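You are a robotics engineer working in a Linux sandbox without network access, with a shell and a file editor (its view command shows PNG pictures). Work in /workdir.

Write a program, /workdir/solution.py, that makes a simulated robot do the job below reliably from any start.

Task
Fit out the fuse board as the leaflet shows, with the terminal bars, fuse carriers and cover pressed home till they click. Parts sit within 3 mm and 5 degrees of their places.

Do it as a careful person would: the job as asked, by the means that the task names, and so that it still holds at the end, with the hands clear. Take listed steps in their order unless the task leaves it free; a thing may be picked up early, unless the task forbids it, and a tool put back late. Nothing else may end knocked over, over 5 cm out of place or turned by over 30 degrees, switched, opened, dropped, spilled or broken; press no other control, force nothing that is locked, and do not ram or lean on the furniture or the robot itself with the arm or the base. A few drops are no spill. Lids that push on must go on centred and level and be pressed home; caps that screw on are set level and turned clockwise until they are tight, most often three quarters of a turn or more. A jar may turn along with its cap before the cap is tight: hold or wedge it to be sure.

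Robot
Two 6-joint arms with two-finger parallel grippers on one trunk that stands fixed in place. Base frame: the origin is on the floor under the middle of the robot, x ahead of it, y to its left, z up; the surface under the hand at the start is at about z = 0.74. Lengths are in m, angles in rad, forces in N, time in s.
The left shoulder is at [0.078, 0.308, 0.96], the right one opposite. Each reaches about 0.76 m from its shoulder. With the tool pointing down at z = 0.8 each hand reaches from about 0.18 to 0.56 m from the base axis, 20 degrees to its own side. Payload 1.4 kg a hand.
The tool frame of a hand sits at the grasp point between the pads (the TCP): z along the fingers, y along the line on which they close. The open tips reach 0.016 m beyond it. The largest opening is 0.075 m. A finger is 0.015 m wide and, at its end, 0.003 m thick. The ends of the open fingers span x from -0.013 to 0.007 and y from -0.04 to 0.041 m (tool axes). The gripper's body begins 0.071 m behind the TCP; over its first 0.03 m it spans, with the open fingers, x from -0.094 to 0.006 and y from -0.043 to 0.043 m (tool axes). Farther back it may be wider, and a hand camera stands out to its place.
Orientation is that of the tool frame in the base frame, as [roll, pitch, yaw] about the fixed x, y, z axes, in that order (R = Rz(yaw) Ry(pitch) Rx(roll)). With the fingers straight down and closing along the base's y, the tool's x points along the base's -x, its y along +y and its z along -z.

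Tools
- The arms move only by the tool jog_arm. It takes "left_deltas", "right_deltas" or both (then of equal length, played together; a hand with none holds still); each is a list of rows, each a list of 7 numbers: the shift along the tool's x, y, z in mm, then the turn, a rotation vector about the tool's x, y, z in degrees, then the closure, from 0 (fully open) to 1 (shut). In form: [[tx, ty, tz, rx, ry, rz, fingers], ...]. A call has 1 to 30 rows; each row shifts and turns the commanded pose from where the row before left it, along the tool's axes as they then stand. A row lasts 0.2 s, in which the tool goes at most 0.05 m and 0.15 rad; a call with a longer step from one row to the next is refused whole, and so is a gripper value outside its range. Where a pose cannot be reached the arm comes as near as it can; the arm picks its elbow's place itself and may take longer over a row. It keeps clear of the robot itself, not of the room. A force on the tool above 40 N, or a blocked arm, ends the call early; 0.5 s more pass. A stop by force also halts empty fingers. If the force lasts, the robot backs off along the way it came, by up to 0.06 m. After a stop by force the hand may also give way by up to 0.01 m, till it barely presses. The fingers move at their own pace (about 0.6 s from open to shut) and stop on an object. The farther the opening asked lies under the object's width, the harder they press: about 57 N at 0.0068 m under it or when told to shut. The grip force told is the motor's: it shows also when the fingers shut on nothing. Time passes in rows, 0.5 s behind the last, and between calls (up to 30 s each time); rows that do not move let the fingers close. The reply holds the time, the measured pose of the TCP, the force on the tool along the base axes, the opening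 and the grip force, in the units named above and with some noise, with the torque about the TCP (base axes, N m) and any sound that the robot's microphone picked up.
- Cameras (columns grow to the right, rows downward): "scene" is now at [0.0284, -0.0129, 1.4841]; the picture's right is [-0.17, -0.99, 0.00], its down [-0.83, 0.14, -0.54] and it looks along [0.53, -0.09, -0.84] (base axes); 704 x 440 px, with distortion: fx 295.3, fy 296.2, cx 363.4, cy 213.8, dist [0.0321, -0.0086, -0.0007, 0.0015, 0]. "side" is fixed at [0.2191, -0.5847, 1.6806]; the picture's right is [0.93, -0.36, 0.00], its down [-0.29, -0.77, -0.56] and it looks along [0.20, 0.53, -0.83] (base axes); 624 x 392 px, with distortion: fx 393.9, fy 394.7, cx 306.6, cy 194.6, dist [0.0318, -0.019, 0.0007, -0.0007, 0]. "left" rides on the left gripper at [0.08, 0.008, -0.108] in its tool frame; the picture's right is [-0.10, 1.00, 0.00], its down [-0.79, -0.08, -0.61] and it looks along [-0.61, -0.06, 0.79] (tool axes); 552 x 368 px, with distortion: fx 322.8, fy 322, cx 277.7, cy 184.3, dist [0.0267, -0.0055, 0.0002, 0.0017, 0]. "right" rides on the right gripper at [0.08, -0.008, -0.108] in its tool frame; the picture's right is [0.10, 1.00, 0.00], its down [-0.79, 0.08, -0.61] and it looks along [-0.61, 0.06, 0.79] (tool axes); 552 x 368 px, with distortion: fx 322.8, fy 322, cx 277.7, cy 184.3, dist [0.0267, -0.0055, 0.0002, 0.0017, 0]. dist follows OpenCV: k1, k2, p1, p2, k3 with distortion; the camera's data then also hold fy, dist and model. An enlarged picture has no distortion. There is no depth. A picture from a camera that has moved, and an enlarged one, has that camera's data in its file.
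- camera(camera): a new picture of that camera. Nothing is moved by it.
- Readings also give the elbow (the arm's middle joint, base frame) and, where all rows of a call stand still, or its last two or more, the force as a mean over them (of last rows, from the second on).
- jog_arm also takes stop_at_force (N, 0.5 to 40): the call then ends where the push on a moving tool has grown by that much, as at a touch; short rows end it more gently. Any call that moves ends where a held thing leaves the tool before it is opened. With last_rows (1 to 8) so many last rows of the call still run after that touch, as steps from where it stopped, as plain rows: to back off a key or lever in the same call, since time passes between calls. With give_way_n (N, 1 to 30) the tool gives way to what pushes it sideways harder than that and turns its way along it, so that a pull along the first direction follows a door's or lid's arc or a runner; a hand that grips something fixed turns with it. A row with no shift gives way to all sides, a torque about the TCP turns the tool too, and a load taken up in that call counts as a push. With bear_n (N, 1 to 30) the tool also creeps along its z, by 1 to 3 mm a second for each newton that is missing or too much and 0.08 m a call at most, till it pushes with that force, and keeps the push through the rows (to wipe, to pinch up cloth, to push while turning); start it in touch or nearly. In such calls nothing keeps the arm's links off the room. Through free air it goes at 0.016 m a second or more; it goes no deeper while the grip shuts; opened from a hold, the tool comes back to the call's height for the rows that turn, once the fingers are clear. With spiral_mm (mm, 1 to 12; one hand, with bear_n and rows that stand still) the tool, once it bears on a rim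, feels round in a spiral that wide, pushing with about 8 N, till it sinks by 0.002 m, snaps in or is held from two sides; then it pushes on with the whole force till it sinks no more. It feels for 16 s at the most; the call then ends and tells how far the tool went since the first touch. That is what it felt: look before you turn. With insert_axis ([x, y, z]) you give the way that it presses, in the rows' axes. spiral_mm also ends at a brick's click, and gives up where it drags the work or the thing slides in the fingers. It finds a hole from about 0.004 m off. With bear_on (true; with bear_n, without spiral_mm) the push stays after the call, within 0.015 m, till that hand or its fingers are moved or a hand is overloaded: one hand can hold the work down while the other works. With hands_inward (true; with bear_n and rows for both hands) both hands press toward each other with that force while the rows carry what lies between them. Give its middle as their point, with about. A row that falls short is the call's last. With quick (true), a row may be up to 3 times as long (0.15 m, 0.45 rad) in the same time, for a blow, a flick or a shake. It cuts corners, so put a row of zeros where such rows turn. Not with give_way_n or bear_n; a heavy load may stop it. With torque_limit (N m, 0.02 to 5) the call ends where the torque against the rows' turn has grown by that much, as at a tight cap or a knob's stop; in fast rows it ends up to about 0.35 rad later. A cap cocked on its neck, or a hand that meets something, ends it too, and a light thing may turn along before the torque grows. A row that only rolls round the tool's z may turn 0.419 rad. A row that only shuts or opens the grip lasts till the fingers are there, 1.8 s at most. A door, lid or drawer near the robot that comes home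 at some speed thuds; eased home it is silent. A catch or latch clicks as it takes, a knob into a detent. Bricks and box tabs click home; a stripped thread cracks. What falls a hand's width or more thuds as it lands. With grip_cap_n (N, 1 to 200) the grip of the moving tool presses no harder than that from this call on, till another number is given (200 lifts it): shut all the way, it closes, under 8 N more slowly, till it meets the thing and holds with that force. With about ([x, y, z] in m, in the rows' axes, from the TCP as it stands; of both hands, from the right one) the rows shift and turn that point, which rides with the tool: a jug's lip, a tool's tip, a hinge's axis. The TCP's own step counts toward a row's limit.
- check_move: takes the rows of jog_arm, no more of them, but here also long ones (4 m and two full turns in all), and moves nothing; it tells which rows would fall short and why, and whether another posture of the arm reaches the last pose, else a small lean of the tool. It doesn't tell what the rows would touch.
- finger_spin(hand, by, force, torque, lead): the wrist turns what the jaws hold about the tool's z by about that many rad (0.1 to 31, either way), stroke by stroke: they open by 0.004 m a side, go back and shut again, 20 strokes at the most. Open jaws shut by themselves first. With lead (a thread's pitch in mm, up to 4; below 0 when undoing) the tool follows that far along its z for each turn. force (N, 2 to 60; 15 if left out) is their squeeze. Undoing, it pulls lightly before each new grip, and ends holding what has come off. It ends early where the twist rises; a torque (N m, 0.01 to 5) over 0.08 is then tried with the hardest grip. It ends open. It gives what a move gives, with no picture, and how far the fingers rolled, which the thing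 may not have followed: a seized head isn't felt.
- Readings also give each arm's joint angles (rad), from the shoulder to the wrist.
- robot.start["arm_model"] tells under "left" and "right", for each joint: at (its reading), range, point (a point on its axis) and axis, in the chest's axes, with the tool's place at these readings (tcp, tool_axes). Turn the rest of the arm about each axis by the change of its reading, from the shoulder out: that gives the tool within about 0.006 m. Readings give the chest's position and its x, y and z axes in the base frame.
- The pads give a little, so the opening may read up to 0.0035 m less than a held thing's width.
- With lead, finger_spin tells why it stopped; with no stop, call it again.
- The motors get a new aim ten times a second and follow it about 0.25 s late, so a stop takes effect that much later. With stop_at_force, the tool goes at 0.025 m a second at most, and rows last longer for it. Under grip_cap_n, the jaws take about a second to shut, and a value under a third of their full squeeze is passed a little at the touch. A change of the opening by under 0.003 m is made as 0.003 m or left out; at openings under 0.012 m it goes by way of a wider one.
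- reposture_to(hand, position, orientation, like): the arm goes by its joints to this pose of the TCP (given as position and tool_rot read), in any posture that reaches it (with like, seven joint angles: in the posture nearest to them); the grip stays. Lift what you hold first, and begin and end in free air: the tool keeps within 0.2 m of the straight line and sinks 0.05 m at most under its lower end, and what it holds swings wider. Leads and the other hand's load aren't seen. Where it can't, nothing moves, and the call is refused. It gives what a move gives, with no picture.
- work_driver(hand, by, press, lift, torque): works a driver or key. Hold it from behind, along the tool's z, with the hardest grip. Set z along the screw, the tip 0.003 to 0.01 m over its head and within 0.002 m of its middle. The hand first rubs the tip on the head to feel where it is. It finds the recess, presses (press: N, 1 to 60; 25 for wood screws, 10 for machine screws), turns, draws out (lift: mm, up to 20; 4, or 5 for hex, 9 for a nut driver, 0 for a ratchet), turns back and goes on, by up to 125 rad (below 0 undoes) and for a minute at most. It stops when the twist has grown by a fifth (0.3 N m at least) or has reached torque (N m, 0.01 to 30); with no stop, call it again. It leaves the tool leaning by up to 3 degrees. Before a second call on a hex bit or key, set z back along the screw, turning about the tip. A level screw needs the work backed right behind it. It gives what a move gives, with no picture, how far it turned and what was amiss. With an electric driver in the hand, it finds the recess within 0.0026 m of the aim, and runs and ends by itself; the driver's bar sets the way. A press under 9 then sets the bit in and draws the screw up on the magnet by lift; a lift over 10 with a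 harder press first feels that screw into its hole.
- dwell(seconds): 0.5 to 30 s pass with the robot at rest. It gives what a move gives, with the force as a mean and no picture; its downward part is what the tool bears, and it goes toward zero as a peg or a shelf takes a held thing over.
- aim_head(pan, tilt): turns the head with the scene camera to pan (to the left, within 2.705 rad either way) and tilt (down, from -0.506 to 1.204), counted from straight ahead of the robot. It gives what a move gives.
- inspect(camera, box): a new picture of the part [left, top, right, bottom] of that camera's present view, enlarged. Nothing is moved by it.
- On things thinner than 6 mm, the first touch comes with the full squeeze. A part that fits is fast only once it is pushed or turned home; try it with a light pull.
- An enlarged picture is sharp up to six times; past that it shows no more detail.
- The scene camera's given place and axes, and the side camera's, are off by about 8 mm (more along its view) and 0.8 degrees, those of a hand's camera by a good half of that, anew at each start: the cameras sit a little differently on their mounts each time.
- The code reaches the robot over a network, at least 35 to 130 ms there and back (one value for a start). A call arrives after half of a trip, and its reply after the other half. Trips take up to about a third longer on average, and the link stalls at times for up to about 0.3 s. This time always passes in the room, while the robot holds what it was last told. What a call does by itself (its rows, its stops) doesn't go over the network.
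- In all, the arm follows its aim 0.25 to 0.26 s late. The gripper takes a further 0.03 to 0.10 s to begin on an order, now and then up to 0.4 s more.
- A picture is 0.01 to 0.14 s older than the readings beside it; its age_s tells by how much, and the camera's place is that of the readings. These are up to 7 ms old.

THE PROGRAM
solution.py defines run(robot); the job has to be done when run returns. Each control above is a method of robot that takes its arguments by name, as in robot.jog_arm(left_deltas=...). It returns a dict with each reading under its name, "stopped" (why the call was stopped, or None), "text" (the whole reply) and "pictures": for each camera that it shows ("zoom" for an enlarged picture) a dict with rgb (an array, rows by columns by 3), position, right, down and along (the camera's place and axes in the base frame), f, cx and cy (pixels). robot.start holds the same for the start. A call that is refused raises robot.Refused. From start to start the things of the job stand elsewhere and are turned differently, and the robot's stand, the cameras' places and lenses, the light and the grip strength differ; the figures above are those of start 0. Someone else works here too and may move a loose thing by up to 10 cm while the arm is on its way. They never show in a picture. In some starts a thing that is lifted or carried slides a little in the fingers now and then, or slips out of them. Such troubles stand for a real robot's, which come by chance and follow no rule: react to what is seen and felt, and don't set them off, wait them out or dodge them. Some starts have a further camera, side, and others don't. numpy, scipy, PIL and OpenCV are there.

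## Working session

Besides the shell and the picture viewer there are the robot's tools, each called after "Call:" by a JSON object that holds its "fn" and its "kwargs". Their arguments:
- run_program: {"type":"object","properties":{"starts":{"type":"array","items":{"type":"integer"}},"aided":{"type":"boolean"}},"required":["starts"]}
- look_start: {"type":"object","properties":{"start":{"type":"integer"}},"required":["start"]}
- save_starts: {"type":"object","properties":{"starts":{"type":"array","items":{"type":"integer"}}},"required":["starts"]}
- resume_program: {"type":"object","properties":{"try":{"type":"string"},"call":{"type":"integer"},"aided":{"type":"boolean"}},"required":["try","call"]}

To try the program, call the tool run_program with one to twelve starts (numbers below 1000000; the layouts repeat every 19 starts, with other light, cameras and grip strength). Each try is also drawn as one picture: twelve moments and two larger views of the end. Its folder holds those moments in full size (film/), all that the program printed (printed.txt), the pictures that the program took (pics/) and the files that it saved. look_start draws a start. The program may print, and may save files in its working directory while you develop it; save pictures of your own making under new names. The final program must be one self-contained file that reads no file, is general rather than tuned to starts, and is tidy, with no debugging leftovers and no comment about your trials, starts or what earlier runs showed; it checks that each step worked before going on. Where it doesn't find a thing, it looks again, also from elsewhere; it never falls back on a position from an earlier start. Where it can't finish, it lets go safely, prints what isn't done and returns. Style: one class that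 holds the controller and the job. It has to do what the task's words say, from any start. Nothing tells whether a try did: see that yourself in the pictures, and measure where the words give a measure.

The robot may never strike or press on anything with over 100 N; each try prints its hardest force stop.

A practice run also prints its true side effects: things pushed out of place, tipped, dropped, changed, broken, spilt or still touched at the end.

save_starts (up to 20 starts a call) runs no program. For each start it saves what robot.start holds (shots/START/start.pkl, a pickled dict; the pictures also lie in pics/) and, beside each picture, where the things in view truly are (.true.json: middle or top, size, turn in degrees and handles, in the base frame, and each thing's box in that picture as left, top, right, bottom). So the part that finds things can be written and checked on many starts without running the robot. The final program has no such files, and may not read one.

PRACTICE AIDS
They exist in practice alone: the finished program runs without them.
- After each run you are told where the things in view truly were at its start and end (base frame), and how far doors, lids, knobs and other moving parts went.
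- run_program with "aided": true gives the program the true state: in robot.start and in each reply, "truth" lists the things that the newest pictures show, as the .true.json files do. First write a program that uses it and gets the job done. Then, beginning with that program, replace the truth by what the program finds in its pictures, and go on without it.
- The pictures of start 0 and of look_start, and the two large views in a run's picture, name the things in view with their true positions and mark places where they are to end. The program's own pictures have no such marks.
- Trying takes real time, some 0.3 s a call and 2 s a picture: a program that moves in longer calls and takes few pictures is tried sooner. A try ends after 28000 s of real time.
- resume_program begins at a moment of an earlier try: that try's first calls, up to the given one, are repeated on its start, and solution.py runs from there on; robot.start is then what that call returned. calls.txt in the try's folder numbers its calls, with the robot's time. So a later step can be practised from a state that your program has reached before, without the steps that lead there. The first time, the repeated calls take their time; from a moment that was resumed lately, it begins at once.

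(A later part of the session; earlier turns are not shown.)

```bash
cd /workdir && cat src/a_head.py src/b_models.py src/c_vision.py
```

```text
"""Fits out the fuse board: terminal bars, shields, fuse carriers and cover, in the leaflet's order.

The head camera finds the board and the loose parts. The hand cameras then fit box models of
the board and the parts to their pictures, which guides each grip and each insertion and
teaches the program how far the soft arms are from their readings.
Lengths are in mm and poses are 4x4 matrices, in the base frame unless said otherwise.
"""
from itertools import product
from types import SimpleNamespace as Record

import cv2
import numpy as np
from scipy.optimize import least_squares
from scipy.spatial.transform import Rotation

TABLE_Z = 740.0


# ---------------------------------------------------------------- poses

def turn(vector):
    return cv2.Rodrigues(np.array(vector, float))[0]


def frame(position=(0, 0, 0), axes=None):
    pose = np.eye(4)
    pose[:3, 3] = position
    if axes is not None:
        pose[:3, :3] = axes
    return pose


def spin(x=0.0, y=0.0, z=0.0):
    """A pure turn by a rotation vector in degrees."""
    return frame(axes=turn(np.radians([x, y, z])))


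def raised(pose, height):
    return frame((0, 0, height)) @ pose


def inverse(pose):
    return frame(-pose[:3, :3].T @ pose[:3, 3], pose[:3, :3].T)


def apply(pose, points):
    return np.asarray(points, float) @ pose[:3, :3].T + pose[:3, 3]


def step(twist):
    return frame(twist[:3], turn(twist[3:]))


def between(a, b):
    """The shift and the rotation vector that lead from pose a to pose b, in a's axes."""
    axes = a[:3, :3].T
    return np.r_[axes @ (b[:3, 3] - a[:3, 3]), Rotation.from_matrix(axes @ b[:3, :3]).as_rotvec()]


def spread(shift, degrees):
    """Covariance of a pose from its standard deviations."""
    return np.diag(np.r_[np.broadcast_to(shift, 3), np.radians(np.broadcast_to(degrees, 3))] ** 2)


def carried(cov, pose):
    """The covariance of a frame with this pose, expressed in the frame that the pose is given in."""
    adjoint = np.kron(np.eye(2), pose[:3, :3])
    adjoint[:3, 3:] = np.cross(pose[:3, 3], pose[:3, :3].T).T
    return adjoint @ cov @ adjoint.T


def heading(pose):
    return np.degrees(np.arctan2(pose[1, 0], pose[0, 0]))


# ---------------------------------------------------------------- what the things look like

RGB = dict(table=(155, 160, 152), wood=(185, 145, 85), housing=(75, 58, 52), frame=(45, 30, 25),
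           cream=(225, 220, 185), paper=(240, 238, 215), brass=(170, 120, 30), brown=(75, 45, 35),
           green=(40, 130, 50), red=(190, 35, 30), white=(235, 235, 225), blue=(40, 60, 170),
           yellow=(225, 190, 30))
WAY_COLOURS = ("green", "red", "white", "blue", "red", "yellow", "white", "blue")

# The board's frame: x to the right, y away from the robot, z up from the table.
WAYS_X, WAYS_Y, WAY_PITCH, WAYS_TOP = -30.0, -12.6, 28.0, 45.9
CLIPS_X, CLIPS_Y, CLIPS_TOP = (-90.0, 30.0), 52.3, 45.5
HOUSING_TOP = 35.5

# A part's frame stands under the middle of its body, and the fingers close along its x.
# size: the body (the cover's handle), which begins at the height `base`; tip: the fingertips'
# height in a grip; below: how far it reaches under its frame.
KINDS = dict(
    bar=Record(size=(10.0, 80.0, 12.0), base=0.0, radius=0.3, tip=2.5, below=0.0, clicks=True),
    shield=Record(size=(22.0, 52.0, 14.0), base=0.0, radius=0.0, tip=5.5, below=0.0, clicks=False),
    carrier=Record(size=(19.5, 45.5, 22.0), base=0.0, radius=1.5, tip=7.0, below=16.0, clicks=True),
    cover=Record(size=(60.5, 9.5, 16.5), base=45.0, radius=1.0, tip=48.5, below=0.0, clicks=True))
COVER_SIZE = (237.0, 68.0, 45.0)
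RACK_TOP = 24.0


def block(x, y, z, size, colour, radius=0.0, weight=1.0):
    """A box that stands on the point x, y, z; its weight tells how much its edges count in a fit."""
    span = [(x - size[0] / 2, x + size[0] / 2), (y - size[1] / 2, y + size[1] / 2), (z, z + size[2])]
    return span, RGB[colour], radius, weight


def solid(blocks):
    span, colour, radius, weight = (np.array(column, float) for column in zip(*blocks))
    return Record(span=span, colour=colour, radius=radius, weight=weight)


def corners(model):
    return np.concatenate([model.span[:, (0, 1, 2), sides] for sides in product((0, 1), repeat=3)])


def part_blocks(kind, colour):
    shape = KINDS[kind]
    blocks = [block(0, 0, shape.base, shape.size, colour, shape.radius)]
    if kind == "carrier":
        blocks += [block(0, y, -shape.below, (10, 2, shape.below), "brass", weight=0) for y in (-14, 14)]
    return blocks


def board_blocks():
    top = HOUSING_TOP
    blocks = [block(0, 0, 0, (360.7, 170.1, 11.3), "wood"),
              block(0, 0, 8, (318.6, 142.7, top - 8), "housing", 2),
              block(WAYS_X, -57.7, top, (224, 18.2, 0.1), "paper"),
              block(128, -54.7, top, (42.3, 10.2, 0.1), "paper"),
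              block(128, -9.8, top - 3, (39.9, 60.1, 15.2), "cream", 2),
              block(128, -16, top + 12, (18, 12, 10), "red", 1, 0),
              block(WAYS_X, WAYS_Y, top, (229.2, 59.4, WAYS_TOP - top), "frame", weight=0.3)]
    for x in CLIPS_X:
        blocks.append(block(x, CLIPS_Y, top, (83.4, 11, 2.9), "cream"))
        for end in (-1, 1):
            blocks.append(block(x + end * 43.1, CLIPS_Y, top, (2.8, 19, CLIPS_TOP - top), "cream"))
            blocks += [block(x + end * 34.8, CLIPS_Y + side * 8.1, top, (13.8, 2.8, CLIPS_TOP - top), "cream")
                       for side in (-1, 1)]
    return blocks


def seats():
    """The parts' places on the board in the leaflet's order; entry is the way from a rim to its seat."""
    def seat(name, kind, colour, position, entry, yaw=0):
        return Record(name=name, kind=kind, colour=colour, pose=frame(position) @ spin(z=yaw),
                      entry=entry, filled=False)
    ways = [(n + 1, colour, WAYS_X + WAY_PITCH * (n - 3.5)) for n, colour in enumerate(WAY_COLOURS)]
    floor, depth = HOUSING_TOP, WAYS_TOP - HOUSING_TOP
    return ([seat(f"terminal bar {n + 1}", "bar", "brass", (x, CLIPS_Y, floor + 2.9), 7.1, 90)
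             for n, x in enumerate(CLIPS_X)]
            + [seat(f"{colour} shield of way {n}", "shield", colour, (x, WAYS_Y, floor), depth)
               for n, colour, x in ways]
            + [seat(f"{colour} carrier of way {n}", "carrier", colour, (x, WAYS_Y, floor + 14), 16.0)
               for n, colour, x in ways]
            + [seat("cover", "cover", "brown", (WAYS_X, WAYS_Y, floor), 36.0)])


# The hand in its tool frame. A finger is two convex pieces, with y counted from its pad.
FINGER = (np.array([(6, 0, 15.5), (6, 3, 15.5), (-6, 0, 15.5), (-6, 3, 15.5),
                    (6, 0, -12), (6, 8, -12), (-33, 0, -12)]),
          np.array([(6, 0, -12), (6, 8, -12), (-33, 0, -12),
                    (9, 25, -58), (9, 25, -75), (-80, -1, -60), (6, 0, -75)]))
APEX = np.array([6, 1.67, 15.5])
FULL_OPENING = 75.0


# ---------------------------------------------------------------- pictures and model fitting

EDGES = np.array([(a, b, c, i, j) for a, b, c in ((0, 1, 2), (1, 2, 0), (2, 0, 1))
                  for i in (0, 1) for j in (0, 1)])


def make_view(picture):
    """An enlarged picture with its camera's told pose and a mask of the pixels that may be used."""
    rgb = picture["rgb"]
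    axes = Rotation.from_matrix(np.stack([picture[key] for key in ("right", "down", "along")], 1))
    return Record(rgb=cv2.GaussianBlur(rgb.astype(np.float32), (0, 0), 0.7), size=np.array(rgb.shape[1::-1]),
                  f=picture["f"], centre=np.array([picture["cx"], picture["cy"]]),
                  told=frame(np.array(picture["position"]) * 1000, axes.as_matrix()),
                  free=np.ones(rgb.shape[:2], np.uint8))


def project(view, points):
    return view.f * points[..., :2] / np.maximum(points[..., 2:], 1.0) + view.centre


def rays(view, pixels):
    flat = (np.asarray(pixels, float) - view.centre) / view.f
    return np.concatenate([flat, np.ones_like(flat[..., :1])], -1)


def on_plane(view, camera, pixels, height):
    """Where the pixels' rays meet the level plane at this height."""
    along = rays(view, pixels) @ camera[:3, :3].T
    return camera[:3, 3] + along * (height - camera[2, 3]) / np.minimum(along[..., 2:], -1e-3)


def sample(image, pixels):
    pixels = pixels.astype(np.float32)
    return cv2.remap(image, pixels[..., 0], pixels[..., 1], cv2.INTER_LINEAR, borderMode=cv2.BORDER_REPLICATE)


def tinted(colours):
    """Colours with their brightness played down, since shade changes it more than the hue."""
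    colours = np.asarray(colours, np.float32)
    return colours - 0.6 * colours.mean(-1, keepdims=True)


def usable(view, pixels):
    whole = np.round(pixels).astype(int)
    inside = np.clip(whole, 2, view.size - 3)
    return (whole == inside).all(-1) & (view.free[inside[..., 1], inside[..., 0]] > 0)


def hide(view, points, margin):
    """Bars the outline of these points (camera frame), grown by some pixels, from use."""
    hull = cv2.convexHull(np.round(project(view, points)).astype(np.int32))
    cv2.fillConvexPoly(view.free, hull, 0)
    cv2.polylines(view.free, [hull], True, 0, 2 * int(margin) + 1)


def hide_hand(view, tool, opening):
    margin = 1.5 + view.f / 110
    for piece, side in product(FINGER, (-1, 1)):
        hide(view, apply(tool, (piece + (0, opening / 2, 0)) * (1, side, 1)), margin)
    hide(view, apply(tool, list(product([9], (-90, 90), (-63, -120)))), margin)


def cast(scene, directions):
    """What each ray meets among (model, pose) pairs: depth, colour, face axis, model and box number."""
    count = len(directions)
    hit = Record(depth=np.full(count, np.inf), colour=np.tile(np.array(RGB["table"], float), (count, 1)),
                 face=np.full(count, 2), model=np.full(count, -1), box=np.full(count, -1))
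    for number, (model, pose) in enumerate(scene):
        along = directions @ pose[:3, :3]
        along = np.where(np.abs(along) < 1e-9, 1e-9, along)[:, None]
        low, high = ((model.span[:, :, end] - inverse(pose)[:3, 3]) / along for end in (0, 1))
        near = np.minimum(low, high)
        depth = near.max(2)
        depth = np.where((depth <= np.maximum(low, high).min(2)) & (depth > 0), depth, np.inf)
        ray = np.flatnonzero(depth.min(1) < hit.depth)
        box = depth[ray].argmin(1)
        hit.depth[ray], hit.colour[ray] = depth[ray, box], model.colour[box]
        hit.face[ray], hit.model[ray], hit.box[ray] = near[ray, box].argmax(1), number, box
    hit.shaded = hit.colour * np.where(hit.face == 2, 1.0, 0.8)[:, None]
    return hit


def edge_axes(view, pose, points, directions):
    """The pixels of points on a model's edges, with the edges' tangents and normals there."""
    pixels = project(view, apply(pose, points))
    tangent = project(view, apply(pose, points + 0.1 * directions)) - pixels
    tangent /= np.linalg.norm(tangent, axis=1)[:, None] + 1e-12
    return pixels, tangent, tangent[:, ::-1] * (-1, 1)


def outline(view, model, pose, others, creases):
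    """Points on the model's edges that should show, with the change of colour expected across them."""
    eye = inverse(pose)[:3, 3]
    marks = [np.empty((0, 3))]
    for box, (edge, (a, b, c, i, j)) in product(np.flatnonzero(model.weight > 0), enumerate(EDGES)):
        span, radius = model.span[box], model.radius[box]
        facing = int((eye[b] - span[b, i]) * (2 * i - 1) > 0) + int((eye[c] - span[c, j]) * (2 * j - 1) > 0)
        if facing == 0 or (facing == 2 and (radius > 0.6 or not creases)):
            continue
        line = np.empty((40, 3))
        line[:, a], line[:, b], line[:, c] = np.linspace(*span[a] + (radius, -radius), 40), span[b, i], span[c, j]
        seen = apply(pose, line)
        pixels = project(view, seen)
        near = (seen[:, 2] > 10) & (np.abs(pixels - view.size / 2) < 0.6 * view.size).all(1)
        run = np.r_[0, np.cumsum(np.linalg.norm(np.diff(pixels, axis=0), axis=1) * (near[1:] & near[:-1]))]
        at = np.interp(np.arange(2.5, run[-1] - 2, 4.0), run, line[:, a])
        marks.append(np.c_[np.full(len(at), box), np.full(len(at), edge), at])
    box, edge, at = np.concatenate(marks).T
    box, n = box.astype(int), np.arange(len(at))
    a, b, c, i, j = EDGES[edge.astype(int)].T
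    points, along, inward = np.zeros((3, len(at), 3))
    points[n, a], points[n, b], points[n, c] = at, model.span[box, b, i], model.span[box, c, j]
    along[n, a], inward[n, b], inward[n, c] = 1, 1 - 2 * i, 1 - 2 * j
    pixels, _, normal = edge_axes(view, pose, points, along)
    far_left, left, right, far_right = (cast([(model, pose), *others], rays(view, pixels + side * normal))
                                        for side in (-2.0, -0.3, 0.3, 2.0))
    crease = (far_left.colour == far_right.colour).all(1)
    keep = (usable(view, pixels)
            & (((left.model == 0) & (left.box == box)) | ((right.model == 0) & (right.box == box)))
            & (np.minimum(left.depth, right.depth) > apply(pose, points)[:, 2] * (1 - 4 / view.f) - 0.3)
            & (left.colour == far_left.colour).all(1) & (right.colour == far_right.colour).all(1)
            & (~crease | ((far_left.face != far_right.face) & creases)))
    outward = np.cross(along, points - eye)
    outward *= (-np.sign((outward * inward).sum(1)) / np.linalg.norm(outward, axis=1))[:, None]
    points += model.radius[box][:, None] * (inward + outward)
    return Record(points=points[keep], along=along[keep], change=(far_right.shaded - far_left.shaded)[keep],
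                  crease=crease[keep], weight=model.weight[box][keep])


def find_edges(view, pose, marks, reach):
    """The picture's edge nearest to each mark, within some pixels: its place, normal and strength."""
    pixels, tangent, normal = edge_axes(view, pose, marks.points, marks.along)
    offsets = np.arange(-reach - 2, reach + 2.1, 0.5)
    across = pixels[:, None] + offsets[None, :, None] * normal[:, None]
    profile = sum(sample(view.rgb, across + k * tangent[:, None]) for k in (-1.2, 0, 1.2)) / 3
    change, offsets = profile[:, 4:] - profile[:, :-4], offsets[2:-2]
    expected = marks.change / (np.linalg.norm(marks.change, axis=1)[:, None] + 1e-6)
    size = np.linalg.norm(change, axis=2)
    response = np.where(marks.crease[:, None], size, (change * expected[:, None]).sum(2))
    response *= usable(view, across[:, 2:-2])
    before, here, after = response[:, :-2], response[:, 1:-1], response[:, 2:]
    peak = (here >= before) & (here > after) & (before != 0) & (after != 0)
    score = (peak * np.maximum(here, 0) ** 1.5 / (size[:, 1:-1] + 1e-6)
             * np.exp(-0.5 * (offsets[1:-1] / (0.8 * reach + 1)) ** 2))
    best = np.arange(len(score)), score.argmax(1)
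    bend = np.minimum(before[best] - 2 * here[best] + after[best], -1e-6)
    offset = offsets[1:-1][best[1]] + 0.5 * np.clip(0.5 * (before[best] - after[best]) / bend, -1, 1)
    return pixels + offset[:, None] * normal, normal, np.clip((here[best] - 5) / 25, 0, 1) * (score[best] > 0)


def fit_edges(view, model, pose, prior, cov, others=(), reaches=(6, 4, 3, 2)):
    """Refines a pose (camera frame); gives it with its covariance and the share of edges that agree."""
    information = np.linalg.inv(cov)
    for reach in reaches:
        marks = outline(view, model, pose, others, reach <= 3)
        if (~marks.crease).sum() < 8:
            return Record(pose=pose, cov=cov, quality=0.0)
        found, normal, strength = find_edges(view, pose, marks, reach)
        for round_ in range(5):
            seen = apply(pose, marks.points)
            miss = ((found - project(view, seen)) * normal).sum(1)
            slope = np.c_[normal, -(normal * seen[:, :2]).sum(1) / seen[:, 2]] * view.f / seen[:, 2:] @ pose[:3, :3]
            slope = np.c_[slope, np.cross(marks.points, slope)]
            scale = max(0.5, reach * (0.6 - 0.09 * round_))
            weight = strength * marks.weight / (2 * scale * (1 + (miss / scale) ** 2)) ** 2
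            total = (slope.T * weight) @ slope + information
            pose = pose @ step(np.linalg.solve(total, slope.T @ (weight * miss) - information @ between(prior, pose)))
    agree = (np.abs(miss) < 1.2) & (strength > 0.1)
    return Record(pose=pose, cov=np.linalg.inv(total), quality=agree[~marks.crease].mean())


def colour_marks(view, model, pose, others, rng):
    """Points on and beside the model, most of them near its edges, with their expected colours."""
    ends = corners(model)[np.tile(model.weight > 0, 8)]
    seen = apply(pose, ends)
    pixels, pad = project(view, seen), 12 * view.f / max(np.median(seen[:, 2]), 60)
    low, high = np.maximum(pixels.min(0) - pad, -0.15 * view.size), np.minimum(pixels.max(0) + pad, 1.15 * view.size)
    if (high - low < 8).any():
        return None
    cell = np.sqrt(np.prod(high - low) / 9000)
    grid = np.stack(np.meshgrid(*(np.arange(a, b, cell) for a, b in zip(low, high))), -1)
    directions = rays(view, grid.reshape(-1, 2))
    hit = cast([(model, pose), *others], directions)
    points = np.where((hit.model >= 0)[:, None], apply(inverse(pose), directions * np.minimum(hit.depth, 1e4)[:, None]),
                      on_plane(view, inverse(pose), grid.reshape(-1, 2), ends[:, 2].min()))
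    beside = np.linalg.norm((points - np.clip(points, ends.min(0), ends.max(0)))[:, :2], axis=1) < 12
    image = hit.shaded.reshape(*grid.shape[:2], 3)
    contrast = np.linalg.norm(image - cv2.GaussianBlur(image, (0, 0), 3), axis=2).ravel()
    chance = (np.minimum(contrast, 30) + 4) * beside
    if np.count_nonzero(chance) < 30:
        return None
    chosen = rng.choice(len(points), min(500, np.count_nonzero(chance)), replace=False, p=chance / chance.sum())
    return points[chosen], hit.shaded[chosen]


def search_pose(view, model, prior, cov, others=(), tries=1200):
    """Cross-entropy search around a prior pose, scored by how expected and seen colours correlate."""
    rng = np.random.default_rng(0)
    mean, scatter = np.zeros(6), cov
    for round_ in range(5):
        if round_ in (0, 2):
            marks = colour_marks(view, model, prior @ step(mean), others, rng)
            if marks is None:
                return prior, 0.0
        twists = rng.multivariate_normal(mean, scatter, tries * (1 if round_ else 2), method="eigh")
        twists[0] = mean
        axes = prior[:3, :3] @ Rotation.from_rotvec(twists[:, 3:]).as_matrix()
        pixels = project(view, marks[0] @ axes.transpose(0, 2, 1) + apply(prior, twists[:, :3])[:, None])
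        blurred = cv2.GaussianBlur(tinted(view.rgb), (0, 0), np.clip(0.12 * np.median(pixels.std(0)), 1, 6))
        used = usable(view, pixels)[..., None].astype(np.float32)
        count = used.sum(1, keepdims=True) + 1e-3
        seen, wanted = sample(blurred, pixels), tinted(marks[1])[None]
        seen, wanted = (used * (colours - (used * colours).sum(1, keepdims=True) / count) for colours in (seen, wanted))
        match = (seen * wanted).sum((1, 2)) / np.sqrt((seen ** 2).sum((1, 2)) * (wanted ** 2).sum((1, 2)) + 1e-3)
        match *= np.minimum(1, count.ravel() / (0.7 * np.median(count) + 10))
        score = match - 0.004 * ((twists @ np.linalg.inv(cov)) * twists).sum(1)
        best = np.argsort(-score)[:30]
        mean = np.average(twists[best], 0, np.exp((score[best] - score[best[0]]) / 0.03))
        scatter = 1.3 * np.cov(twists[best].T) + 0.002 * cov
    return prior @ step(mean), match[best[0]]


def locate(view, model, prior, cov, others=(), tries=1200):
    """A model's pose in the camera's frame: a coarse search by colour, then a fit to the edges."""
    pose, match = search_pose(view, model, prior, cov, others, tries)
    fit = fit_edges(view, model, pose, prior, 2 * cov, others)
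    fit.match = match
    return fit


def find_apex(view, pixel):
    """The topmost point of the dark fingertip that is expected near this pixel, or None."""
    zoom = 4 * view.f / 323
    reach = int(6.5 * zoom)
    patch = cv2.getRectSubPix(view.rgb, (2 * reach + 1,) * 2, tuple(map(float, pixel)))
    grey = cv2.resize(patch, None, fx=4, fy=4, interpolation=cv2.INTER_CUBIC).max(2)
    dark, light = np.percentile(grey, 3), np.median(grey[:len(grey) // 2])
    _, labels, stats, _ = cv2.connectedComponentsWithStats((grey < (dark + light) / 2).astype(np.uint8))
    rising = [n for n, (_, top, _, height, _) in enumerate(stats)
              if n and top > 0 and top + height == len(grey) and height > 4 * zoom]
    if light < dark + 45 or not rising:
        return None
    finger = max(rising, key=lambda n: stats[n, 4])
    top = stats[finger, 1]
    columns = np.nonzero(labels[top:top + int(3 * zoom)] == finger)[1]
    if np.ptp(columns) > 9 * zoom:
        return None
    return pixel - reach + np.array([columns.mean() + 0.5, top]) / 4 - 0.5
```

```bash
cd /workdir && cat src/d_find.py src/e_arm.py
```

```text
# ---------------------------------------------------------------- finding things on the table

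MAP_X, MAP_Y, CELL = (240, 860), (-640, 640), 2.0


def table_map(views, camera):
    """The table as seen from straight above, pieced together from pictures of one camera."""
    x, y = np.meshgrid(np.arange(*MAP_X, CELL), np.arange(*MAP_Y, CELL))
    points = np.dstack([x, y, np.full(x.shape, TABLE_Z + 8)])
    pixels = [project(view, apply(inverse(camera), points)) for view in views]
    source = np.argmin([np.abs(p / view.size - 0.5).max(2) for p, view in zip(pixels, views)], 0)
    image = np.choose(source[..., None], [sample(view.rgb, p) for p, view in zip(pixels, views)])
    image *= (RGB["table"] / np.median(image, (0, 1))).astype(np.float32)
    hue, saturation, value = cv2.split(cv2.cvtColor(image, cv2.COLOR_RGB2HSV))
    grounds = dict(table=(saturation < 0.17) & (value > 80) & (value < 215),
                   wood=(np.abs(hue - 35) < 10) & (saturation > 0.25) & (saturation < 0.75))
    return Record(image=tinted(image), grounds=grounds, points=points, source=source, views=views, camera=camera)


def contrasts(chart, size, ground):
    """For each heading of a rectangle: how its colour differs from this ground around it, all over the map."""
    reach = int((np.hypot(*size) / 2 + 20) / CELL)
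    x, y = np.meshgrid(*[np.arange(-reach, reach + 1) * CELL] * 2)
    power = (chart.image ** 2).sum(2)
    result = {}
    for yaw in range(0, 180, 12):
        c, s = np.cos(np.radians(yaw)), np.sin(np.radians(yaw))
        outside = np.maximum(np.abs(c * x + s * y) - size[0] / 2, np.abs(c * y - s * x) - size[1] / 2)
        body, band = (mask.astype(np.float32) / mask.sum() for mask in (outside < 0, np.abs(outside - 10) < 3))
        inner, outer = cv2.filter2D(chart.image, -1, body), cv2.filter2D(chart.image, -1, band)
        scatter = cv2.filter2D(power, -1, (body + band) / 2) - (((inner + outer) / 2) ** 2).sum(2)
        share = np.minimum(cv2.filter2D(chart.grounds[ground].astype(np.float32), -1, band) / 0.5, 1)
        result[yaw] = (inner - outer) * (share / (2 * np.sqrt(np.maximum(scatter, 0) + 9)))[..., None]
    return result


def spots(chart, contrast, colour, ground, count):
    """The places that look most like a rectangle of this colour on that ground: point, heading and view."""
    direction = tinted(RGB[colour]) - tinted(RGB[ground])
    scores = np.array([layer @ direction for layer in contrast.values()]) / np.linalg.norm(direction)
    best = scores.max(0)
    for _ in range(count):
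        cell = np.unravel_index(best.argmax(), best.shape)
        if best[cell] < 0.3:
            return
        yield chart.points[cell], list(contrast)[scores[:, cell[0], cell[1]].argmax()], chart.views[chart.source[cell]]
        best[np.linalg.norm(chart.points - chart.points[cell], axis=2) < 28] = 0


def make_thing(kind, colour, pose, ground="table"):
    """A loose part; its model also holds the rack's rail if it stands in one."""
    rail = [block(0, 0, -RACK_TOP, (64, 46, RACK_TOP - 0.1), "wood", weight=0),
            block(0, 0, -RACK_TOP, (64, 80, 8), "wood", weight=0)] if ground == "wood" else []
    return Record(kind=kind, colour=colour, pose=pose, ground=ground, model=solid(part_blocks(kind, colour) + rail))


def find_parts(chart, wanted):
    """The upright parts on the map, as many of each (kind, colour) as the list names at most."""
    eye, found = chart.camera[:3, 3], []
    for kind, shape in KINDS.items():
        ground, height = ("wood", RACK_TOP) if kind == "carrier" else ("table", 0.0)
        colours = [colour for name, colour in wanted if name == kind]
        contrast = contrasts(chart, np.maximum(shape.size[:2], 14), ground) if colours else None
        for colour in sorted(set(colours)):
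            for point, yaw, view in spots(chart, contrast, colour, ground, colours.count(colour) + 3):
                middle = TABLE_Z + height + shape.base + shape.size[2] / 2
                x, y, _ = eye + (point - eye) * (middle - eye[2]) / (point[2] - eye[2])
                thing = make_thing(kind, colour, frame((x, y, TABLE_Z + height)) @ spin(z=yaw), ground)
                fit = locate(view, thing.model, inverse(chart.camera) @ thing.pose,
                             spread((4, 4, 0.3), (0.1, 0.1, 8)), tries=300)
                thing.pose, thing.spot, thing.score = chart.camera @ fit.pose, point, fit.match + 0.5 * fit.quality
                thing.info = (round(float(fit.match), 2), round(float(fit.quality), 2)) #DEV
                if fit.match > 0.45 and fit.quality > 0.3:
                    found.append(thing)
    things, missing = [], list(wanted)
    for thing in sorted(found, key=lambda thing: -thing.score):
        if (thing.kind, thing.colour) in missing and all(np.linalg.norm(thing.spot - t.spot) > 20 for t in things):
            things.append(thing)
            missing.remove((thing.kind, thing.colour))
    chart.found = found #DEV
    return things


def find_board(view):
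    """The board's rough pose from a picture of the whole table: the dark patch of its size."""
    chart, model, fits = table_map([view], view.told), solid(board_blocks()), []
    dark = chart.image.mean(2) < 0.65 * tinted(RGB["table"]).mean()
    for patch in cv2.findContours(dark.astype(np.uint8), cv2.RETR_EXTERNAL, cv2.CHAIN_APPROX_SIMPLE)[0]:
        (column, row), sides, angle = cv2.minAreaRect(patch)
        if np.abs(np.sort(sides) * CELL - (160, 330)).max() < 50:
            for yaw in angle + np.array([0, 180]) + 90 * (sides[0] < sides[1]):
                pose = frame((MAP_X[0] + column * CELL - 12, MAP_Y[0] + row * CELL, TABLE_Z)) @ spin(z=yaw)
                fits.append(search_pose(view, model, inverse(view.told) @ pose, spread((12, 12, 8), (1, 1, 3))))
    pose, match = max(fits, key=lambda fit: fit[1], default=(None, 0.0))
    return view.told @ pose if match > 0.5 else None


# ---------------------------------------------------------------- arm kinematics

JOINTS = [0, 1, 3, 4, 5, 6]
STIFFNESS = np.array([75, 75, 75, 12, 12, 12]) * 1000.0    # N mm per rad
ELBOW_STRAIGHT = np.radians(14)

# An arm's errors: joint offsets, sag under gravity, the arm's base and its tool.
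ERROR_MEAN = np.r_[np.zeros(6), np.radians([0, 0.7, 0, 1.8, 2, 0]), np.zeros(12)]
ERROR_SPREAD = np.r_[np.radians([1, 1.2, 1.2, 2, 2, 2]), np.radians([0.01, 0.7, 0.7, 1.2, 1.5, 0.5]),
                     14, 14, 6, np.radians([0.6, 0.6, 0.8]), 1.5, 1.5, 1.5, np.radians([0.4, 0.4, 0.4])]


def make_arm(name, start):
    model = start["arm_model"][name]
    chest = frame(np.array(start["chest position"]) * 1000,
                  Rotation.from_matrix(np.array(start["chest axes"]).T).as_matrix())
    axes = np.array(model["axis"])[JOINTS] @ chest[:3, :3].T
    tool_axes = Rotation.from_matrix(np.array(model["tool_axes"]).T).as_matrix()
    low, high = np.array(model["range"])[JOINTS].T
    low[2] = ELBOW_STRAIGHT
    return Record(name=name, side=1 if name == "left" else -1, low=low, high=high,
                  at=np.array(model["at"])[JOINTS], axes=axes / np.linalg.norm(axes, axis=1)[:, None],
                  points=apply(chest, np.array(model["point"])[JOINTS] * 1000),
                  home=chest @ frame(np.array(model["tcp"]) * 1000, tool_axes),
                  error=ERROR_MEAN.copy(), cov=np.diag(ERROR_SPREAD ** 2), closure=0.0, held=None)


def forward(arm, joints):
    """The tool's pose as it would be read at these joint angles, and its Jacobian."""
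    pose, points, axes = np.eye(4), np.empty((6, 3)), np.empty((6, 3))
    for n, (point, axis, angle) in enumerate(zip(arm.points, arm.axes, joints - arm.at)):
        points[n], axes[n] = apply(pose, point), pose[:3, :3] @ axis
        turned = turn(axis * angle)
        pose = pose @ frame(point - turned @ point, turned)
    pose = pose @ arm.home
    return pose, np.r_[np.cross(axes, pose[:3, 3] - points).T, axes.T]


def solve(arm, target, joints=None):
    """Joint angles within the ranges that come nearest to a pose, and the miss in mm."""
    if joints is None:
        towards = target[:3, 3] - arm.points[0]
        joints = np.array([np.arctan2(towards[1], towards[0]) * arm.axes[0, 2], 1.0, 1.2, 0.5, 1.57, 0.0])
    scale = np.array([1, 1, 1, 200, 200, 200])
    for _ in range(25):
        pose, jacobian = forward(arm, joints)
        miss = (between(pose, target).reshape(2, 3) @ pose[:3, :3].T).ravel() * scale
        if np.linalg.norm(miss) < 0.01:
            break
        jacobian = jacobian * scale[:, None]
        change = np.linalg.solve(jacobian.T @ jacobian + 30 * np.eye(6), jacobian.T @ miss)
        joints = np.clip(joints + change * min(1, 0.4 / np.abs(change).max()), arm.low, arm.high)
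    return joints, np.linalg.norm(miss)


def bent(arm, joints, error):
    """How far the joints truly are from their readings."""
    pose, jacobian = forward(arm, joints)
    weight_at = pose[:3, :3] @ (-40, 0, -110)
    lever = -(jacobian[2] + np.cross(jacobian[3:].T, weight_at)[:, 2])
    return error[:6] + error[6:12] * lever / 300


def base_shift(arm, error):
    return frame(arm.points[0]) @ step(error[12:18]) @ frame(-arm.points[0])


def true_pose(arm, joints, error=None):
    error = arm.error if error is None else error
    return base_shift(arm, error) @ forward(arm, joints + bent(arm, joints, error))[0] @ step(error[18:])


def joints_for(arm, target):
    """The joint readings that truly put the tool at this pose, and their room to the ranges in degrees."""
    joints, miss = solve(arm, inverse(base_shift(arm, arm.error)) @ target @ inverse(step(arm.error[18:])))
    joints = joints - bent(arm, joints - bent(arm, joints, arm.error), arm.error)
    return joints, np.degrees(np.minimum(joints - arm.low, arm.high - joints).min()) if miss < 0.1 else -miss


def error_slopes(arm):
    """How the tool's present pose, in its own axes, changes with each of the arm's errors."""
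    pose = true_pose(arm, arm.joints)
    return np.array([between(pose, true_pose(arm, arm.joints, arm.error + nudge)) / 1e-4
                     for nudge in 1e-4 * np.eye(len(arm.error))]).T


def learn(arm, seen, cov):
    """Kalman update of the arm's errors from a sighting of its tool's pose."""
    slopes = error_slopes(arm)
    gain = arm.cov @ slopes.T @ np.linalg.inv(slopes @ arm.cov @ slopes.T + cov + spread(0.7, 0.15))
    arm.error = arm.error + gain @ between(true_pose(arm, arm.joints), seen)
    arm.cov = arm.cov - gain @ slopes @ arm.cov + np.diag((0.01 * ERROR_SPREAD) ** 2)


def tool_doubt(arm):
    """Covariance of the tool's true pose, in its own axes."""
    slopes = error_slopes(arm)
    return slopes @ arm.cov @ slopes.T + spread(1.0, 0.25)


def pointing(position, yaw=0.0, lean=0.0):
    """A tool pose with the fingers down, leant away from its camera and turned about the vertical."""
    return frame(position) @ spin(z=yaw) @ spin(y=180 - lean)


def grasp(kind, lean, flip=0.0, roll=0.0, skew=0.0):
    """The tool's pose in a part's frame. With roll or skew the closing fingers have to turn the part."""
    shape = KINDS[kind]
    pose = spin(z=flip) @ spin(y=roll) @ spin(z=skew) @ pointing((0, 0, 0), 90, lean)
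    tips = apply(pose, list(product((-6, 6), (-shape.size[0] / 2, shape.size[0] / 2), [APEX[2]])))
    pinch = apply(pose, (np.clip(lean / 10, -2, 2), 0, 12))
    return frame((-pinch[0], -pinch[1], shape.tip - tips[:, 2].min())) @ pose


def hand_points(opening):
    """Points on the fingers, the gripper's body and the camera, in the tool frame."""
    points = [(x, side * (opening / 2 + y), APEX[2] - up)
              for up in np.r_[0:30:4, 30:80:10] for x in np.linspace(-6 - up, 6, 4 + int(up / 8))
              for y in (0, 3 + 0.18 * up + 0.2 * max(up - 28, 0)) for side in (-1, 1)]
    body = product(np.linspace(-94, 6, 7), np.linspace(-43, 43, 6), (-71, -101))
    camera = product((60, 80, 100), (-26, -9, 9, 26), (-128, -108, -88))
    return np.array([*points, *body, *camera])


def surface_points(model):
    return np.concatenate([list(product(*(np.linspace(*side, int(np.ptp(side) / 10) + 2) for side in span)))
                           for span in model.span])


def clearance(points, obstacles):
    """The least distance of points from the boxes of (model, pose) pairs; below zero inside one."""
    least = np.inf
    for model, pose in obstacles:
        local = apply(inverse(pose), points)[:, None]
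        outside = np.maximum(model.span[:, :, 0] - local, local - model.span[:, :, 1])
        least = min(least, (np.linalg.norm(np.maximum(outside, 0), axis=2) + np.minimum(outside.max(2), 0)).min())
    return least
```

```bash
cd /workdir && cat src/f_job.py
```

```text
# ---------------------------------------------------------------- the controller and the job

LEANS = (-30, -25, -20, -10, 0, 10, 15, 20, 25, 30, 35, 40, 44, 48, 52)
MOST_LEAD = np.radians([1.5, 3, 3, 3, 2, 2])    # how far a command may run ahead against friction


class FuseBoardJob:
    """Steps that fail raise RuntimeError; the hand then lets go, looks again and tries anew."""

    def __init__(self, robot):
        self.robot = robot
        self.sizes = {name: picture["rgb"].shape[1::-1] for name, picture in robot.start["pictures"].items()}
        self.arms = [make_arm(name, robot.start) for name in ("left", "right")]
        self.take_readings(robot.start)
        for arm in self.arms:
            arm.aim = arm.read
        self.seats = seats()
        self.loose = []
        self.board = self.head = None

    # ------------------------------------------------------------ moving

    def take_readings(self, reply):
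        for arm in self.arms:
            axes = Rotation.from_euler("xyz", reply[f"{arm.name}_tool_rot"]).as_matrix()
            arm.read = frame(np.array(reply[f"{arm.name}_position"]) * 1000, axes)
            arm.joints = solve(arm, arm.read, np.array(reply[f"{arm.name}_joint angles"])[JOINTS])[0]
            arm.opening = reply[f"{arm.name}_opening"] * 1000
            arm.force = np.array(reply[f"{arm.name}_ft_force"])

    def send(self, arm, path=(), pace=30.0, still=0):
        """Leads the arm's command through these joint angles; tells whether a click was heard."""
        rows = []
        for joints in path:
            pose = forward(arm, joints)[0]
            shift, twist = between(arm.aim, pose).reshape(2, 3)
            count = int(max(np.linalg.norm(shift) / pace, np.linalg.norm(twist) / 0.12)) + 1
            rows += [[*turn(-twist * n / count) @ shift / count, *np.degrees(twist / count), arm.closure]
                     for n in range(count)]
            arm.aim = pose
        rows = np.array(rows + [[0] * 6 + [arm.closure]] * still, float).tolist()
        clicked = False
        for first in range(0, len(rows), 30):
            reply = self.robot.jog_arm(**{f"{arm.name}_deltas": rows[first:first + 30]})
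            self.take_readings(reply)
            clicked |= "click" in reply["text"]
            if reply["stopped"] or "out of reach" in reply["text"]:
                arm.aim = arm.read
                raise RuntimeError(f"the {arm.name} arm was stopped: {reply['stopped'] or 'out of reach'}")
        return clicked

    def set_fingers(self, arm, opening):
        arm.closure = float(np.clip(1 - opening / FULL_OPENING, 0, 1))
        self.send(arm, still=3)

    def reach(self, arm, target):
        joints, room = joints_for(arm, target)
        if room < 2:
            raise RuntimeError(f"the {arm.name} arm cannot reach {target[:3, 3].round()}")
        return joints

    def sweep(self, arm, *stations, pace=35.0):
        """A free move by the joints, through these joint angles."""
        path = [solve(arm, arm.aim, arm.joints)[0]]
        for joints in stations:
            path += list(np.linspace(path[-1], joints, int(np.abs(joints - path[-1]).max() / 0.11) + 2)[1:])
        self.send(arm, path[1:], pace)

    def nudge(self, arm, joints, gain=1.0):
        """Shifts the command by what the joints lack, which works off their friction."""
        lead = solve(arm, arm.aim, arm.joints)[0] + gain * (joints - arm.joints) - joints
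        aim = np.clip(joints + np.clip(lead, -MOST_LEAD, MOST_LEAD), arm.low + 0.01, arm.high - 0.01)
        return self.send(arm, [aim], pace=12)

    def settle(self, arm, target, within=0.8, rounds=7):
        """Brings the tool to a nearby pose; gives how far it stays off, along the base axes."""
        joints = self.reach(arm, target)
        for count in range(rounds):
            miss = between(true_pose(arm, arm.joints), target)
            if np.linalg.norm(miss * (1, 1, 1, 80, 80, 80)) < within:
                break
            self.nudge(arm, joints, 0.7 if count else 1.0)
        return true_pose(arm, arm.joints)[:3, 3] - target[:3, 3]

    def slide(self, arm, target, start, end, stride=4.0):
        """Goes straight up or down between two heights over a pose, in short corrected steps."""
        clicked = False
        for height in np.linspace(start, end, int(abs(end - start) / stride) + 2)[1:]:
            clicked |= self.nudge(arm, self.reach(arm, raised(target, height)))
        return clicked

    def rise(self, arm, height):
        self.sweep(arm, self.reach(arm, raised(true_pose(arm, arm.joints), height)), pace=15)

    def obstacles(self, without=None):
        things = [(thing.model, thing.pose) for thing in self.loose if thing is not without]
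        return [(self.board_model(), self.board), *things]

    def travel(self, arm, target):
        """Goes to a pose over everything in between, and not along the leaflet at the back."""
        points = hand_points(FULL_OPENING * (1 - arm.closure) if arm.held is None else arm.opening)
        if arm.held is not None:
            points = np.r_[points, apply(arm.held.pose, surface_points(arm.held.model))]
        start, obstacles = true_pose(arm, arm.joints), self.obstacles()
        drawn = [frame((min(0, 600 - pose[0, 3]), 0, 0)) @ pose for pose in (start, target)]
        way = [start, *drawn, target] if np.linalg.norm((start - target)[:2, 3]) > 60 else [start, target]
        level = min(max(start[2, 3], target[2, 3]), min(start[2, 3], target[2, 3]) + 60)
        for lift in (0, 12, 25, 40, 60, 85, 115):
            stations = [joints_for(arm, raised(pose, max(0, level + lift - pose[2, 3])))[0] for pose in way]
            swept = np.concatenate([apply(true_pose(arm, joints), points[points[:, 2] > -130])
                                    for a, b in zip(stations, stations[1:])
                                    for joints in np.linspace(a, b, int(np.abs(a - b).max() / 0.04) + 1)])
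            low = swept[swept[:, 2] < TABLE_Z + 125]
            if not len(low) or (low[:, 2].min() > TABLE_Z + 25 and clearance(low, obstacles) > 12):
                break
        pace = 35 if arm.held is None else 22
        if abs(level + lift - start[2, 3]) > 10 and level + lift > start[2, 3]:
            self.sweep(arm, stations[0], pace=pace)
        self.sweep(arm, *stations[1:], pace=pace)
        if level + lift > target[2, 3] + 2:
            self.sweep(arm, self.reach(arm, target), pace=15)

    def park(self, arm):
        """Takes the hand out of the head camera's view and out of the other hand's way."""
        target = pointing((170, arm.side * 540, 950), arm.side * 45)
        if self.board is None:
            self.sweep(arm, self.reach(arm, target))
        elif np.linalg.norm((true_pose(arm, arm.joints) - target)[:3, 3]) > 60:
            self.travel(arm, target)

    def press(self, arm, target, point, forces):
        """Pushes a point straight down with growing force until it clicks, and eases off again."""
        joints = self.reach(arm, target)
        push = np.array([0, 0, -1.0])
        give = forward(arm, joints)[1].T @ np.r_[push, np.cross(point - target[:3, 3], push)] / STIFFNESS
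        clicked = False
        for force in forces:
            clicked = self.send(arm, [joints + force * give], pace=10, still=1)
            note('press', force, arm.force, between(target, true_pose(arm, arm.joints)) * DEG, clicked) #DEV
            if clicked:
                break
        self.send(arm, [arm.joints + give], pace=20)
        return clicked

    # ------------------------------------------------------------ seeing

    def picture(self, camera, box=None):
        box = (0, 0, *self.sizes[camera]) if box is None else box
        return make_view(self.robot.inspect(camera=camera, box=[int(side) for side in box])["pictures"]["zoom"])

    def zoom_on(self, whole, camera, x, y):
        """An enlarged picture of the head camera that holds this stretch of the table."""
        pixels = project(whole, apply(inverse(camera), list(product(x, y, (TABLE_Z, TABLE_Z + 50)))))
        return self.picture("scene", [*np.maximum(pixels.min(0), 0), *np.minimum(pixels.max(0), self.sizes["scene"])])

    def board_model(self):
        blocks = board_blocks()
        for seat in self.seats:
            if seat.filled and seat.kind != "cover":
                shape = KINDS[seat.kind]
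                size = np.abs(seat.pose[:3, :3] @ shape.size)
                blocks.append(block(*seat.pose[:3, 3], size, seat.colour, shape.radius, 0.4))
        return solid(blocks)

    def find_the_board(self):
        """Finds the board, and from it the head camera's true pose."""
        for pan, tilt in ((0.0, 0.95), (0.15, 0.9), (-0.15, 1.0)):
            self.take_readings(self.robot.aim_head(pan=pan, tilt=tilt))
            self.whole = self.picture("scene")
            rough = find_board(self.whole)
            if rough is None:
                continue
            x, y = rough[:2, 3]
            view = self.zoom_on(self.whole, self.whole.told, (x - 110, x + 110), (y - 215, y + 215))
            fit = locate(view, self.board_model(), inverse(view.told) @ rough, spread(8, 1.5))
            if fit.quality > 0.5:
                pose = view.told @ fit.pose
                self.board = frame((*pose[:2, 3], TABLE_Z)) @ spin(z=heading(pose))
                self.head = self.board @ inverse(fit.pose)
                return
        raise RuntimeError("the board is not to be seen")

    def survey(self):
        """Finds the parts that are not yet on the board."""
        for arm in self.arms:
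            self.park(arm)
        views = [self.zoom_on(self.whole, self.head, (290, 790), (y - 240, y + 240)) for y in (-380, 0, 380)]
        wanted = [(seat.kind, seat.colour) for seat in self.seats if not seat.filled]
        self.loose = find_parts(table_map(views, self.head), wanted)
        note('survey', len(self.loose), 'of', len(wanted)) #DEV

    def calibrate_camera(self, arm):
        """Finds where the hand's camera truly sits from the fingertips in its picture."""
        self.set_fingers(arm, FULL_OPENING)
        for x, y, lean in ((300, 350, -10), (280, 280, -15), (330, 420, -5), (260, 380, -20)):
            self.sweep(arm, self.reach(arm, pointing((x, arm.side * y, 930), 0, lean)))
            view = self.picture(arm.name)
            told = inverse(view.told) @ arm.read
            tips = (APEX + (0, arm.opening / 2, 0)) * [(1, -1, 1), (1, 1, 1)]
            found = [find_apex(view, pixel) for pixel in project(view, apply(told, tips))]
            if all(pixel is not None for pixel in found):
                def misfit(twist):
                    return np.r_[(project(view, apply(told @ step(twist), tips)) - found).ravel(),
                                 twist[:3] * 0.05, twist[3:] * 40]
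                result = least_squares(misfit, np.zeros(6))
                note('eye', result.x * DEG, result.cost) #DEV
                if result.cost < 1.0:
                    arm.eye = told @ step(result.x)
                    return
        raise RuntimeError(f"the {arm.name} fingertips are not to be seen")

    def calibrate_arm(self, arm):
        """Looks at the board from several postures to learn the arm's errors."""
        self.park(self.arms[arm is self.arms[0]])
        self.set_fingers(arm, FULL_OPENING)
        good = 0
        for x, y, z, yaw, lean in ((80, -60, 160, 0, 15), (30, -30, 125, 0, 35), (110, -20, 120, 75, 0),
                                   (100, -70, 140, -25, 10), (60, -50, 170, 20, 25), (20, -80, 150, 0, 20)):
            place = apply(self.board, (-arm.side * x, y, z))
            self.sweep(arm, self.reach(arm, pointing(place, arm.side * yaw, lean)))
            good += self.sight_board(arm, self.look(arm), tries=1200 if good else 3000) is not None
            if good == 3:
                return
        raise RuntimeError(f"the {arm.name} camera does not make out the board")

    def look(self, arm):
        view = self.picture(arm.name)
        hide_hand(view, arm.eye, arm.opening)
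        return view

    def camera(self, arm):
        return true_pose(arm, arm.joints) @ inverse(arm.eye)

    def sight_board(self, arm, view, covered=(), tries=800):
        """The board's pose as this arm has to reckon with it here, or None. Covered points are left out."""
        view = Record(**{**vars(view), "free": view.free.copy()})
        if len(covered):
            hide(view, covered, 6)
        tool, prior = true_pose(arm, arm.joints), inverse(self.camera(arm)) @ self.board
        doubt = tool_doubt(arm)
        fit = locate(view, self.board_model(), prior, carried(doubt, inverse(self.board) @ tool), tries=tries)
        seen = self.board @ inverse(fit.pose) @ arm.eye
        cov, surprise = carried(fit.cov, inverse(seen) @ self.board), between(tool, seen)
        note('board', fit.match, fit.quality, surprise * DEG, np.sqrt(np.diag(cov)) * DEG) #DEV
        if fit.match < 0.5 or fit.quality < 0.45 or surprise @ np.linalg.solve(doubt + cov, surprise) > 50:
            return None
        learn(arm, seen, cov)
        return self.camera(arm) @ fit.pose

    def sight_loose(self, arm, thing, pose, doubt):
        """A loose part's pose as this arm has to reckon with it here."""
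        view, camera = self.look(arm), inverse(self.camera(arm))
        others = [(model, camera @ place) for model, place in self.obstacles(thing)
                  if np.linalg.norm((place - thing.pose)[:2, 3]) < 90 + 0.9 * model.span.max()]
        fit = locate(view, thing.model, camera @ pose, doubt, others, tries=600)
        note('loose', fit.match, fit.quality, between(camera @ pose, fit.pose) * DEG) #DEV
        if fit.match < 0.5 or fit.quality < 0.45:
            raise RuntimeError(f"the {thing.colour} {thing.kind} is not where it was")
        return inverse(camera) @ fit.pose

    def sight_held(self, arm, view, doubt):
        """Measures anew how the part lies in the hand."""
        held, camera = arm.held, inverse(self.camera(arm))
        others = [(self.board_model(), camera @ self.board)]
        fit = locate(view, held.model, arm.eye @ held.pose, doubt, others, tries=500)
        note('held', fit.match, fit.quality, between(arm.eye @ held.pose, fit.pose) * DEG) #DEV
        if fit.quality < 0.4:
            return False
        held.pose = inverse(arm.eye) @ fit.pose
        return True

    def sight_seated(self, arm, seat):
        """How far a part's corners lie from their places at most: sideways, and each end upward."""
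        view, model = self.look(arm), solid(part_blocks(seat.kind, seat.colour))
        body = corners(model)[::len(model.span)]
        board = self.sight_board(arm, view, apply(inverse(self.camera(arm)) @ self.board @ seat.pose, body))
        board = inverse(self.camera(arm)) @ (self.board if board is None else board)
        fit = locate(view, model, board @ seat.pose, spread((0.7, 0.7, 3), (4, 3, 1)),
                     [(self.board_model(), board)], tries=500)
        note('seated', fit.match, fit.quality, between(board @ seat.pose, fit.pose) * DEG) #DEV
        return None if fit.quality < 0.4 else inverse(board) @ fit.pose

    # ------------------------------------------------------------ planning

    def strain(self, arm, tool, opening, obstacles):
        """A cost for a tool pose, from the room that the joints and the hand have; infinite if they have none."""
        room = joints_for(arm, tool)[1]
        if room < 9:
            return np.inf
        points = apply(tool, hand_points(opening))
        gap = min(clearance(points, obstacles), points[:, 2].min() - TABLE_Z + 4)
        return np.inf if gap < 0.5 else 1.5 * max(0, 22 - room) + 8 * max(0, 3 - gap)

    def plan(self, thing, goal, slants=((0, 0),), rolls=(0,)):
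        """The best arm and grip for taking a thing to a pose, or None."""
        width, around, best = KINDS[thing.kind].size[0], self.obstacles(thing), None
        for arm, lean in product(self.arms, LEANS):
            picks, places = [], []
            for flip, roll in product((0, 180), rolls):
                turned = spin(z=flip) @ spin(y=roll)
                tool = raised(goal @ turned @ grasp(thing.kind, lean), 6)
                places.append((self.strain(arm, tool, width + 3, around) + 4 * abs(roll), turned))
            place = min(places, key=lambda option: option[0])
            if place[0] == np.inf:
                continue
            for flip, (roll, skew), slack in product((0, 180), slants, (16, 9)):
                grip = grasp(thing.kind, lean, flip, roll, skew)
                opening = min(width + slack + 0.7 * abs(skew), FULL_OPENING)
                cost = self.strain(arm, thing.pose @ grip, opening, around)
                picks.append((cost - slack + 3 * abs(roll) + 1.5 * abs(skew), grip, opening, flip))
            pick = min(picks, key=lambda option: option[0])
            cost = pick[0] + place[0] + 0.5 * abs(lean - 10)
            if cost < (np.inf if best is None else best.cost):
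                best = Record(cost=cost, arm=arm, grip=pick[1], opening=pick[2], lean=lean,
                              held=inverse(grasp(thing.kind, lean)), turned=place[1])
        return best

    # ------------------------------------------------------------ handling parts

    def pick(self, thing, plan):
        arm, shape = plan.arm, KINDS[thing.kind]
        self.park(self.arms[arm is self.arms[0]])
        over = shape.base + shape.size[2] - shape.tip + 6
        arm.closure = 1 - plan.opening / FULL_OPENING
        self.travel(arm, raised(thing.pose @ plan.grip, over + 18))
        doubt = carried(tool_doubt(arm), raised(plan.grip, over + 18)) + spread((3, 3, 1), (0.3, 0.3, 5))
        pose = self.sight_loose(arm, thing, thing.pose, doubt)
        self.settle(arm, raised(pose @ plan.grip, over), 1.5)
        pose = self.sight_loose(arm, thing, pose, spread(1.5, (0.4, 0.4, 2)))
        target = frame(pose[:3, 3]) @ spin(z=heading(pose)) @ plan.grip
        self.slide(arm, target, over, 0, 6)
        miss = self.settle(arm, target)
        if miss[2] > 3:
            raise RuntimeError(f"the fingers do not get down beside the {thing.colour} {thing.kind}")
        self.set_fingers(arm, 0)
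        note('gripped', miss, arm.opening) #DEV
        if not shape.size[0] - 5 < arm.opening < shape.size[0] + 2.5:
            raise RuntimeError(f"the fingers missed the {thing.colour} {thing.kind}")
        self.loose = [other for other in self.loose if other is not thing]
        arm.held = Record(thing=thing, pose=plan.held, model=solid(part_blocks(thing.kind, thing.colour)))
        here = true_pose(arm, arm.joints)
        self.slide(arm, here, 0, shape.below + 6, 8)
        self.rise(arm, 18)
        if not self.sight_held(arm, self.look(arm), spread((0.7, 2.5, 2.5), (4, 1, 1))):
            raise RuntimeError(f"the {thing.colour} {thing.kind} does not lie well in the hand")

    def let_go(self, arm, slack):
        """Opens the fingers a little and takes them straight up off the part."""
        shape = KINDS[arm.held.thing.kind]
        arm.held = None
        self.set_fingers(arm, shape.size[0] + slack)
        self.slide(arm, true_pose(arm, arm.joints), 0, shape.base + shape.size[2] - shape.tip + 6, 6)

    def line_up(self, arm, place, height):
        """Holds the part over its place on the board; gives the tool's pose for the part at that place."""
        board = self.board
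        for count in range(5):
            self.settle(arm, raised(board @ place @ inverse(arm.held.pose), height + (0 if count else 6)),
                        0.7 if count else 2.0)
            view = self.look(arm)
            seen = self.sight_held(arm, view, spread((0.4, 1.5, 1.5), (2.5, 0.5, 0.5)))
            sighting = self.sight_board(arm, view, apply(arm.eye @ arm.held.pose, corners(arm.held.model)))
            if sighting is None or not seen:
                continue
            board = sighting
            off = between(board @ place, true_pose(arm, arm.joints) @ arm.held.pose)
            note('off', off * DEG) #DEV
            if count and np.abs(off[:2]).max() < 0.6 + 0.2 * count and np.abs(off[3:]).max() < 0.03:
                return board
        raise RuntimeError("the part cannot be lined up with its place")

    def insert(self, seat, plan):
        arm, shape, place = plan.arm, KINDS[seat.kind], seat.pose @ plan.turned
        self.travel(arm, raised(self.board @ place @ inverse(arm.held.pose), seat.entry + 14))
        board = self.line_up(arm, place, seat.entry + 3)
        target, middle = board @ place @ inverse(arm.held.pose), apply(board @ place, (0, 0, shape.size[2] / 2))
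        end = 0 if shape.clicks else WAYS_TOP - HOUSING_TOP - shape.tip - 1
        clicked = self.slide(arm, target, seat.entry + 3, end, 3)
        miss = self.settle(arm, raised(target, end), rounds=3)
        note('down', miss, clicked, arm.force) #DEV
        if shape.clicks and not clicked:
            clicked = self.press(arm, target, middle, (8, 14, 20, 26, 31))
        self.let_go(arm, 4)
        self.sight_seated(arm, seat)
        seat.filled = True

    def fill(self, seat):
        things = [thing for thing in self.loose if (thing.kind, thing.colour) == (seat.kind, seat.colour)]
        plans = [(self.plan(thing, self.board @ seat.pose), thing) for thing in things]
        plan, thing = min((p for p in plans if p[0]), key=lambda p: p[0].cost + 0.05 * p[1].pose[0, 3])
        note('==', seat.name, plan.arm.name, plan.lean, plan.opening, plan.cost) #DEV
        self.pick(thing, plan)
        self.insert(seat, plan)

    def prepare(self):
        for arm in self.arms:
            self.calibrate_camera(arm)
            self.park(arm)
        self.find_the_board()
        self.survey()
        for arm in self.arms:
            self.calibrate_arm(arm)

    def run(self):
        self.prepare()
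        for seat in self.seats:
            self.fill(seat)


def run(robot):
    FuseBoardJob(robot).run()
```

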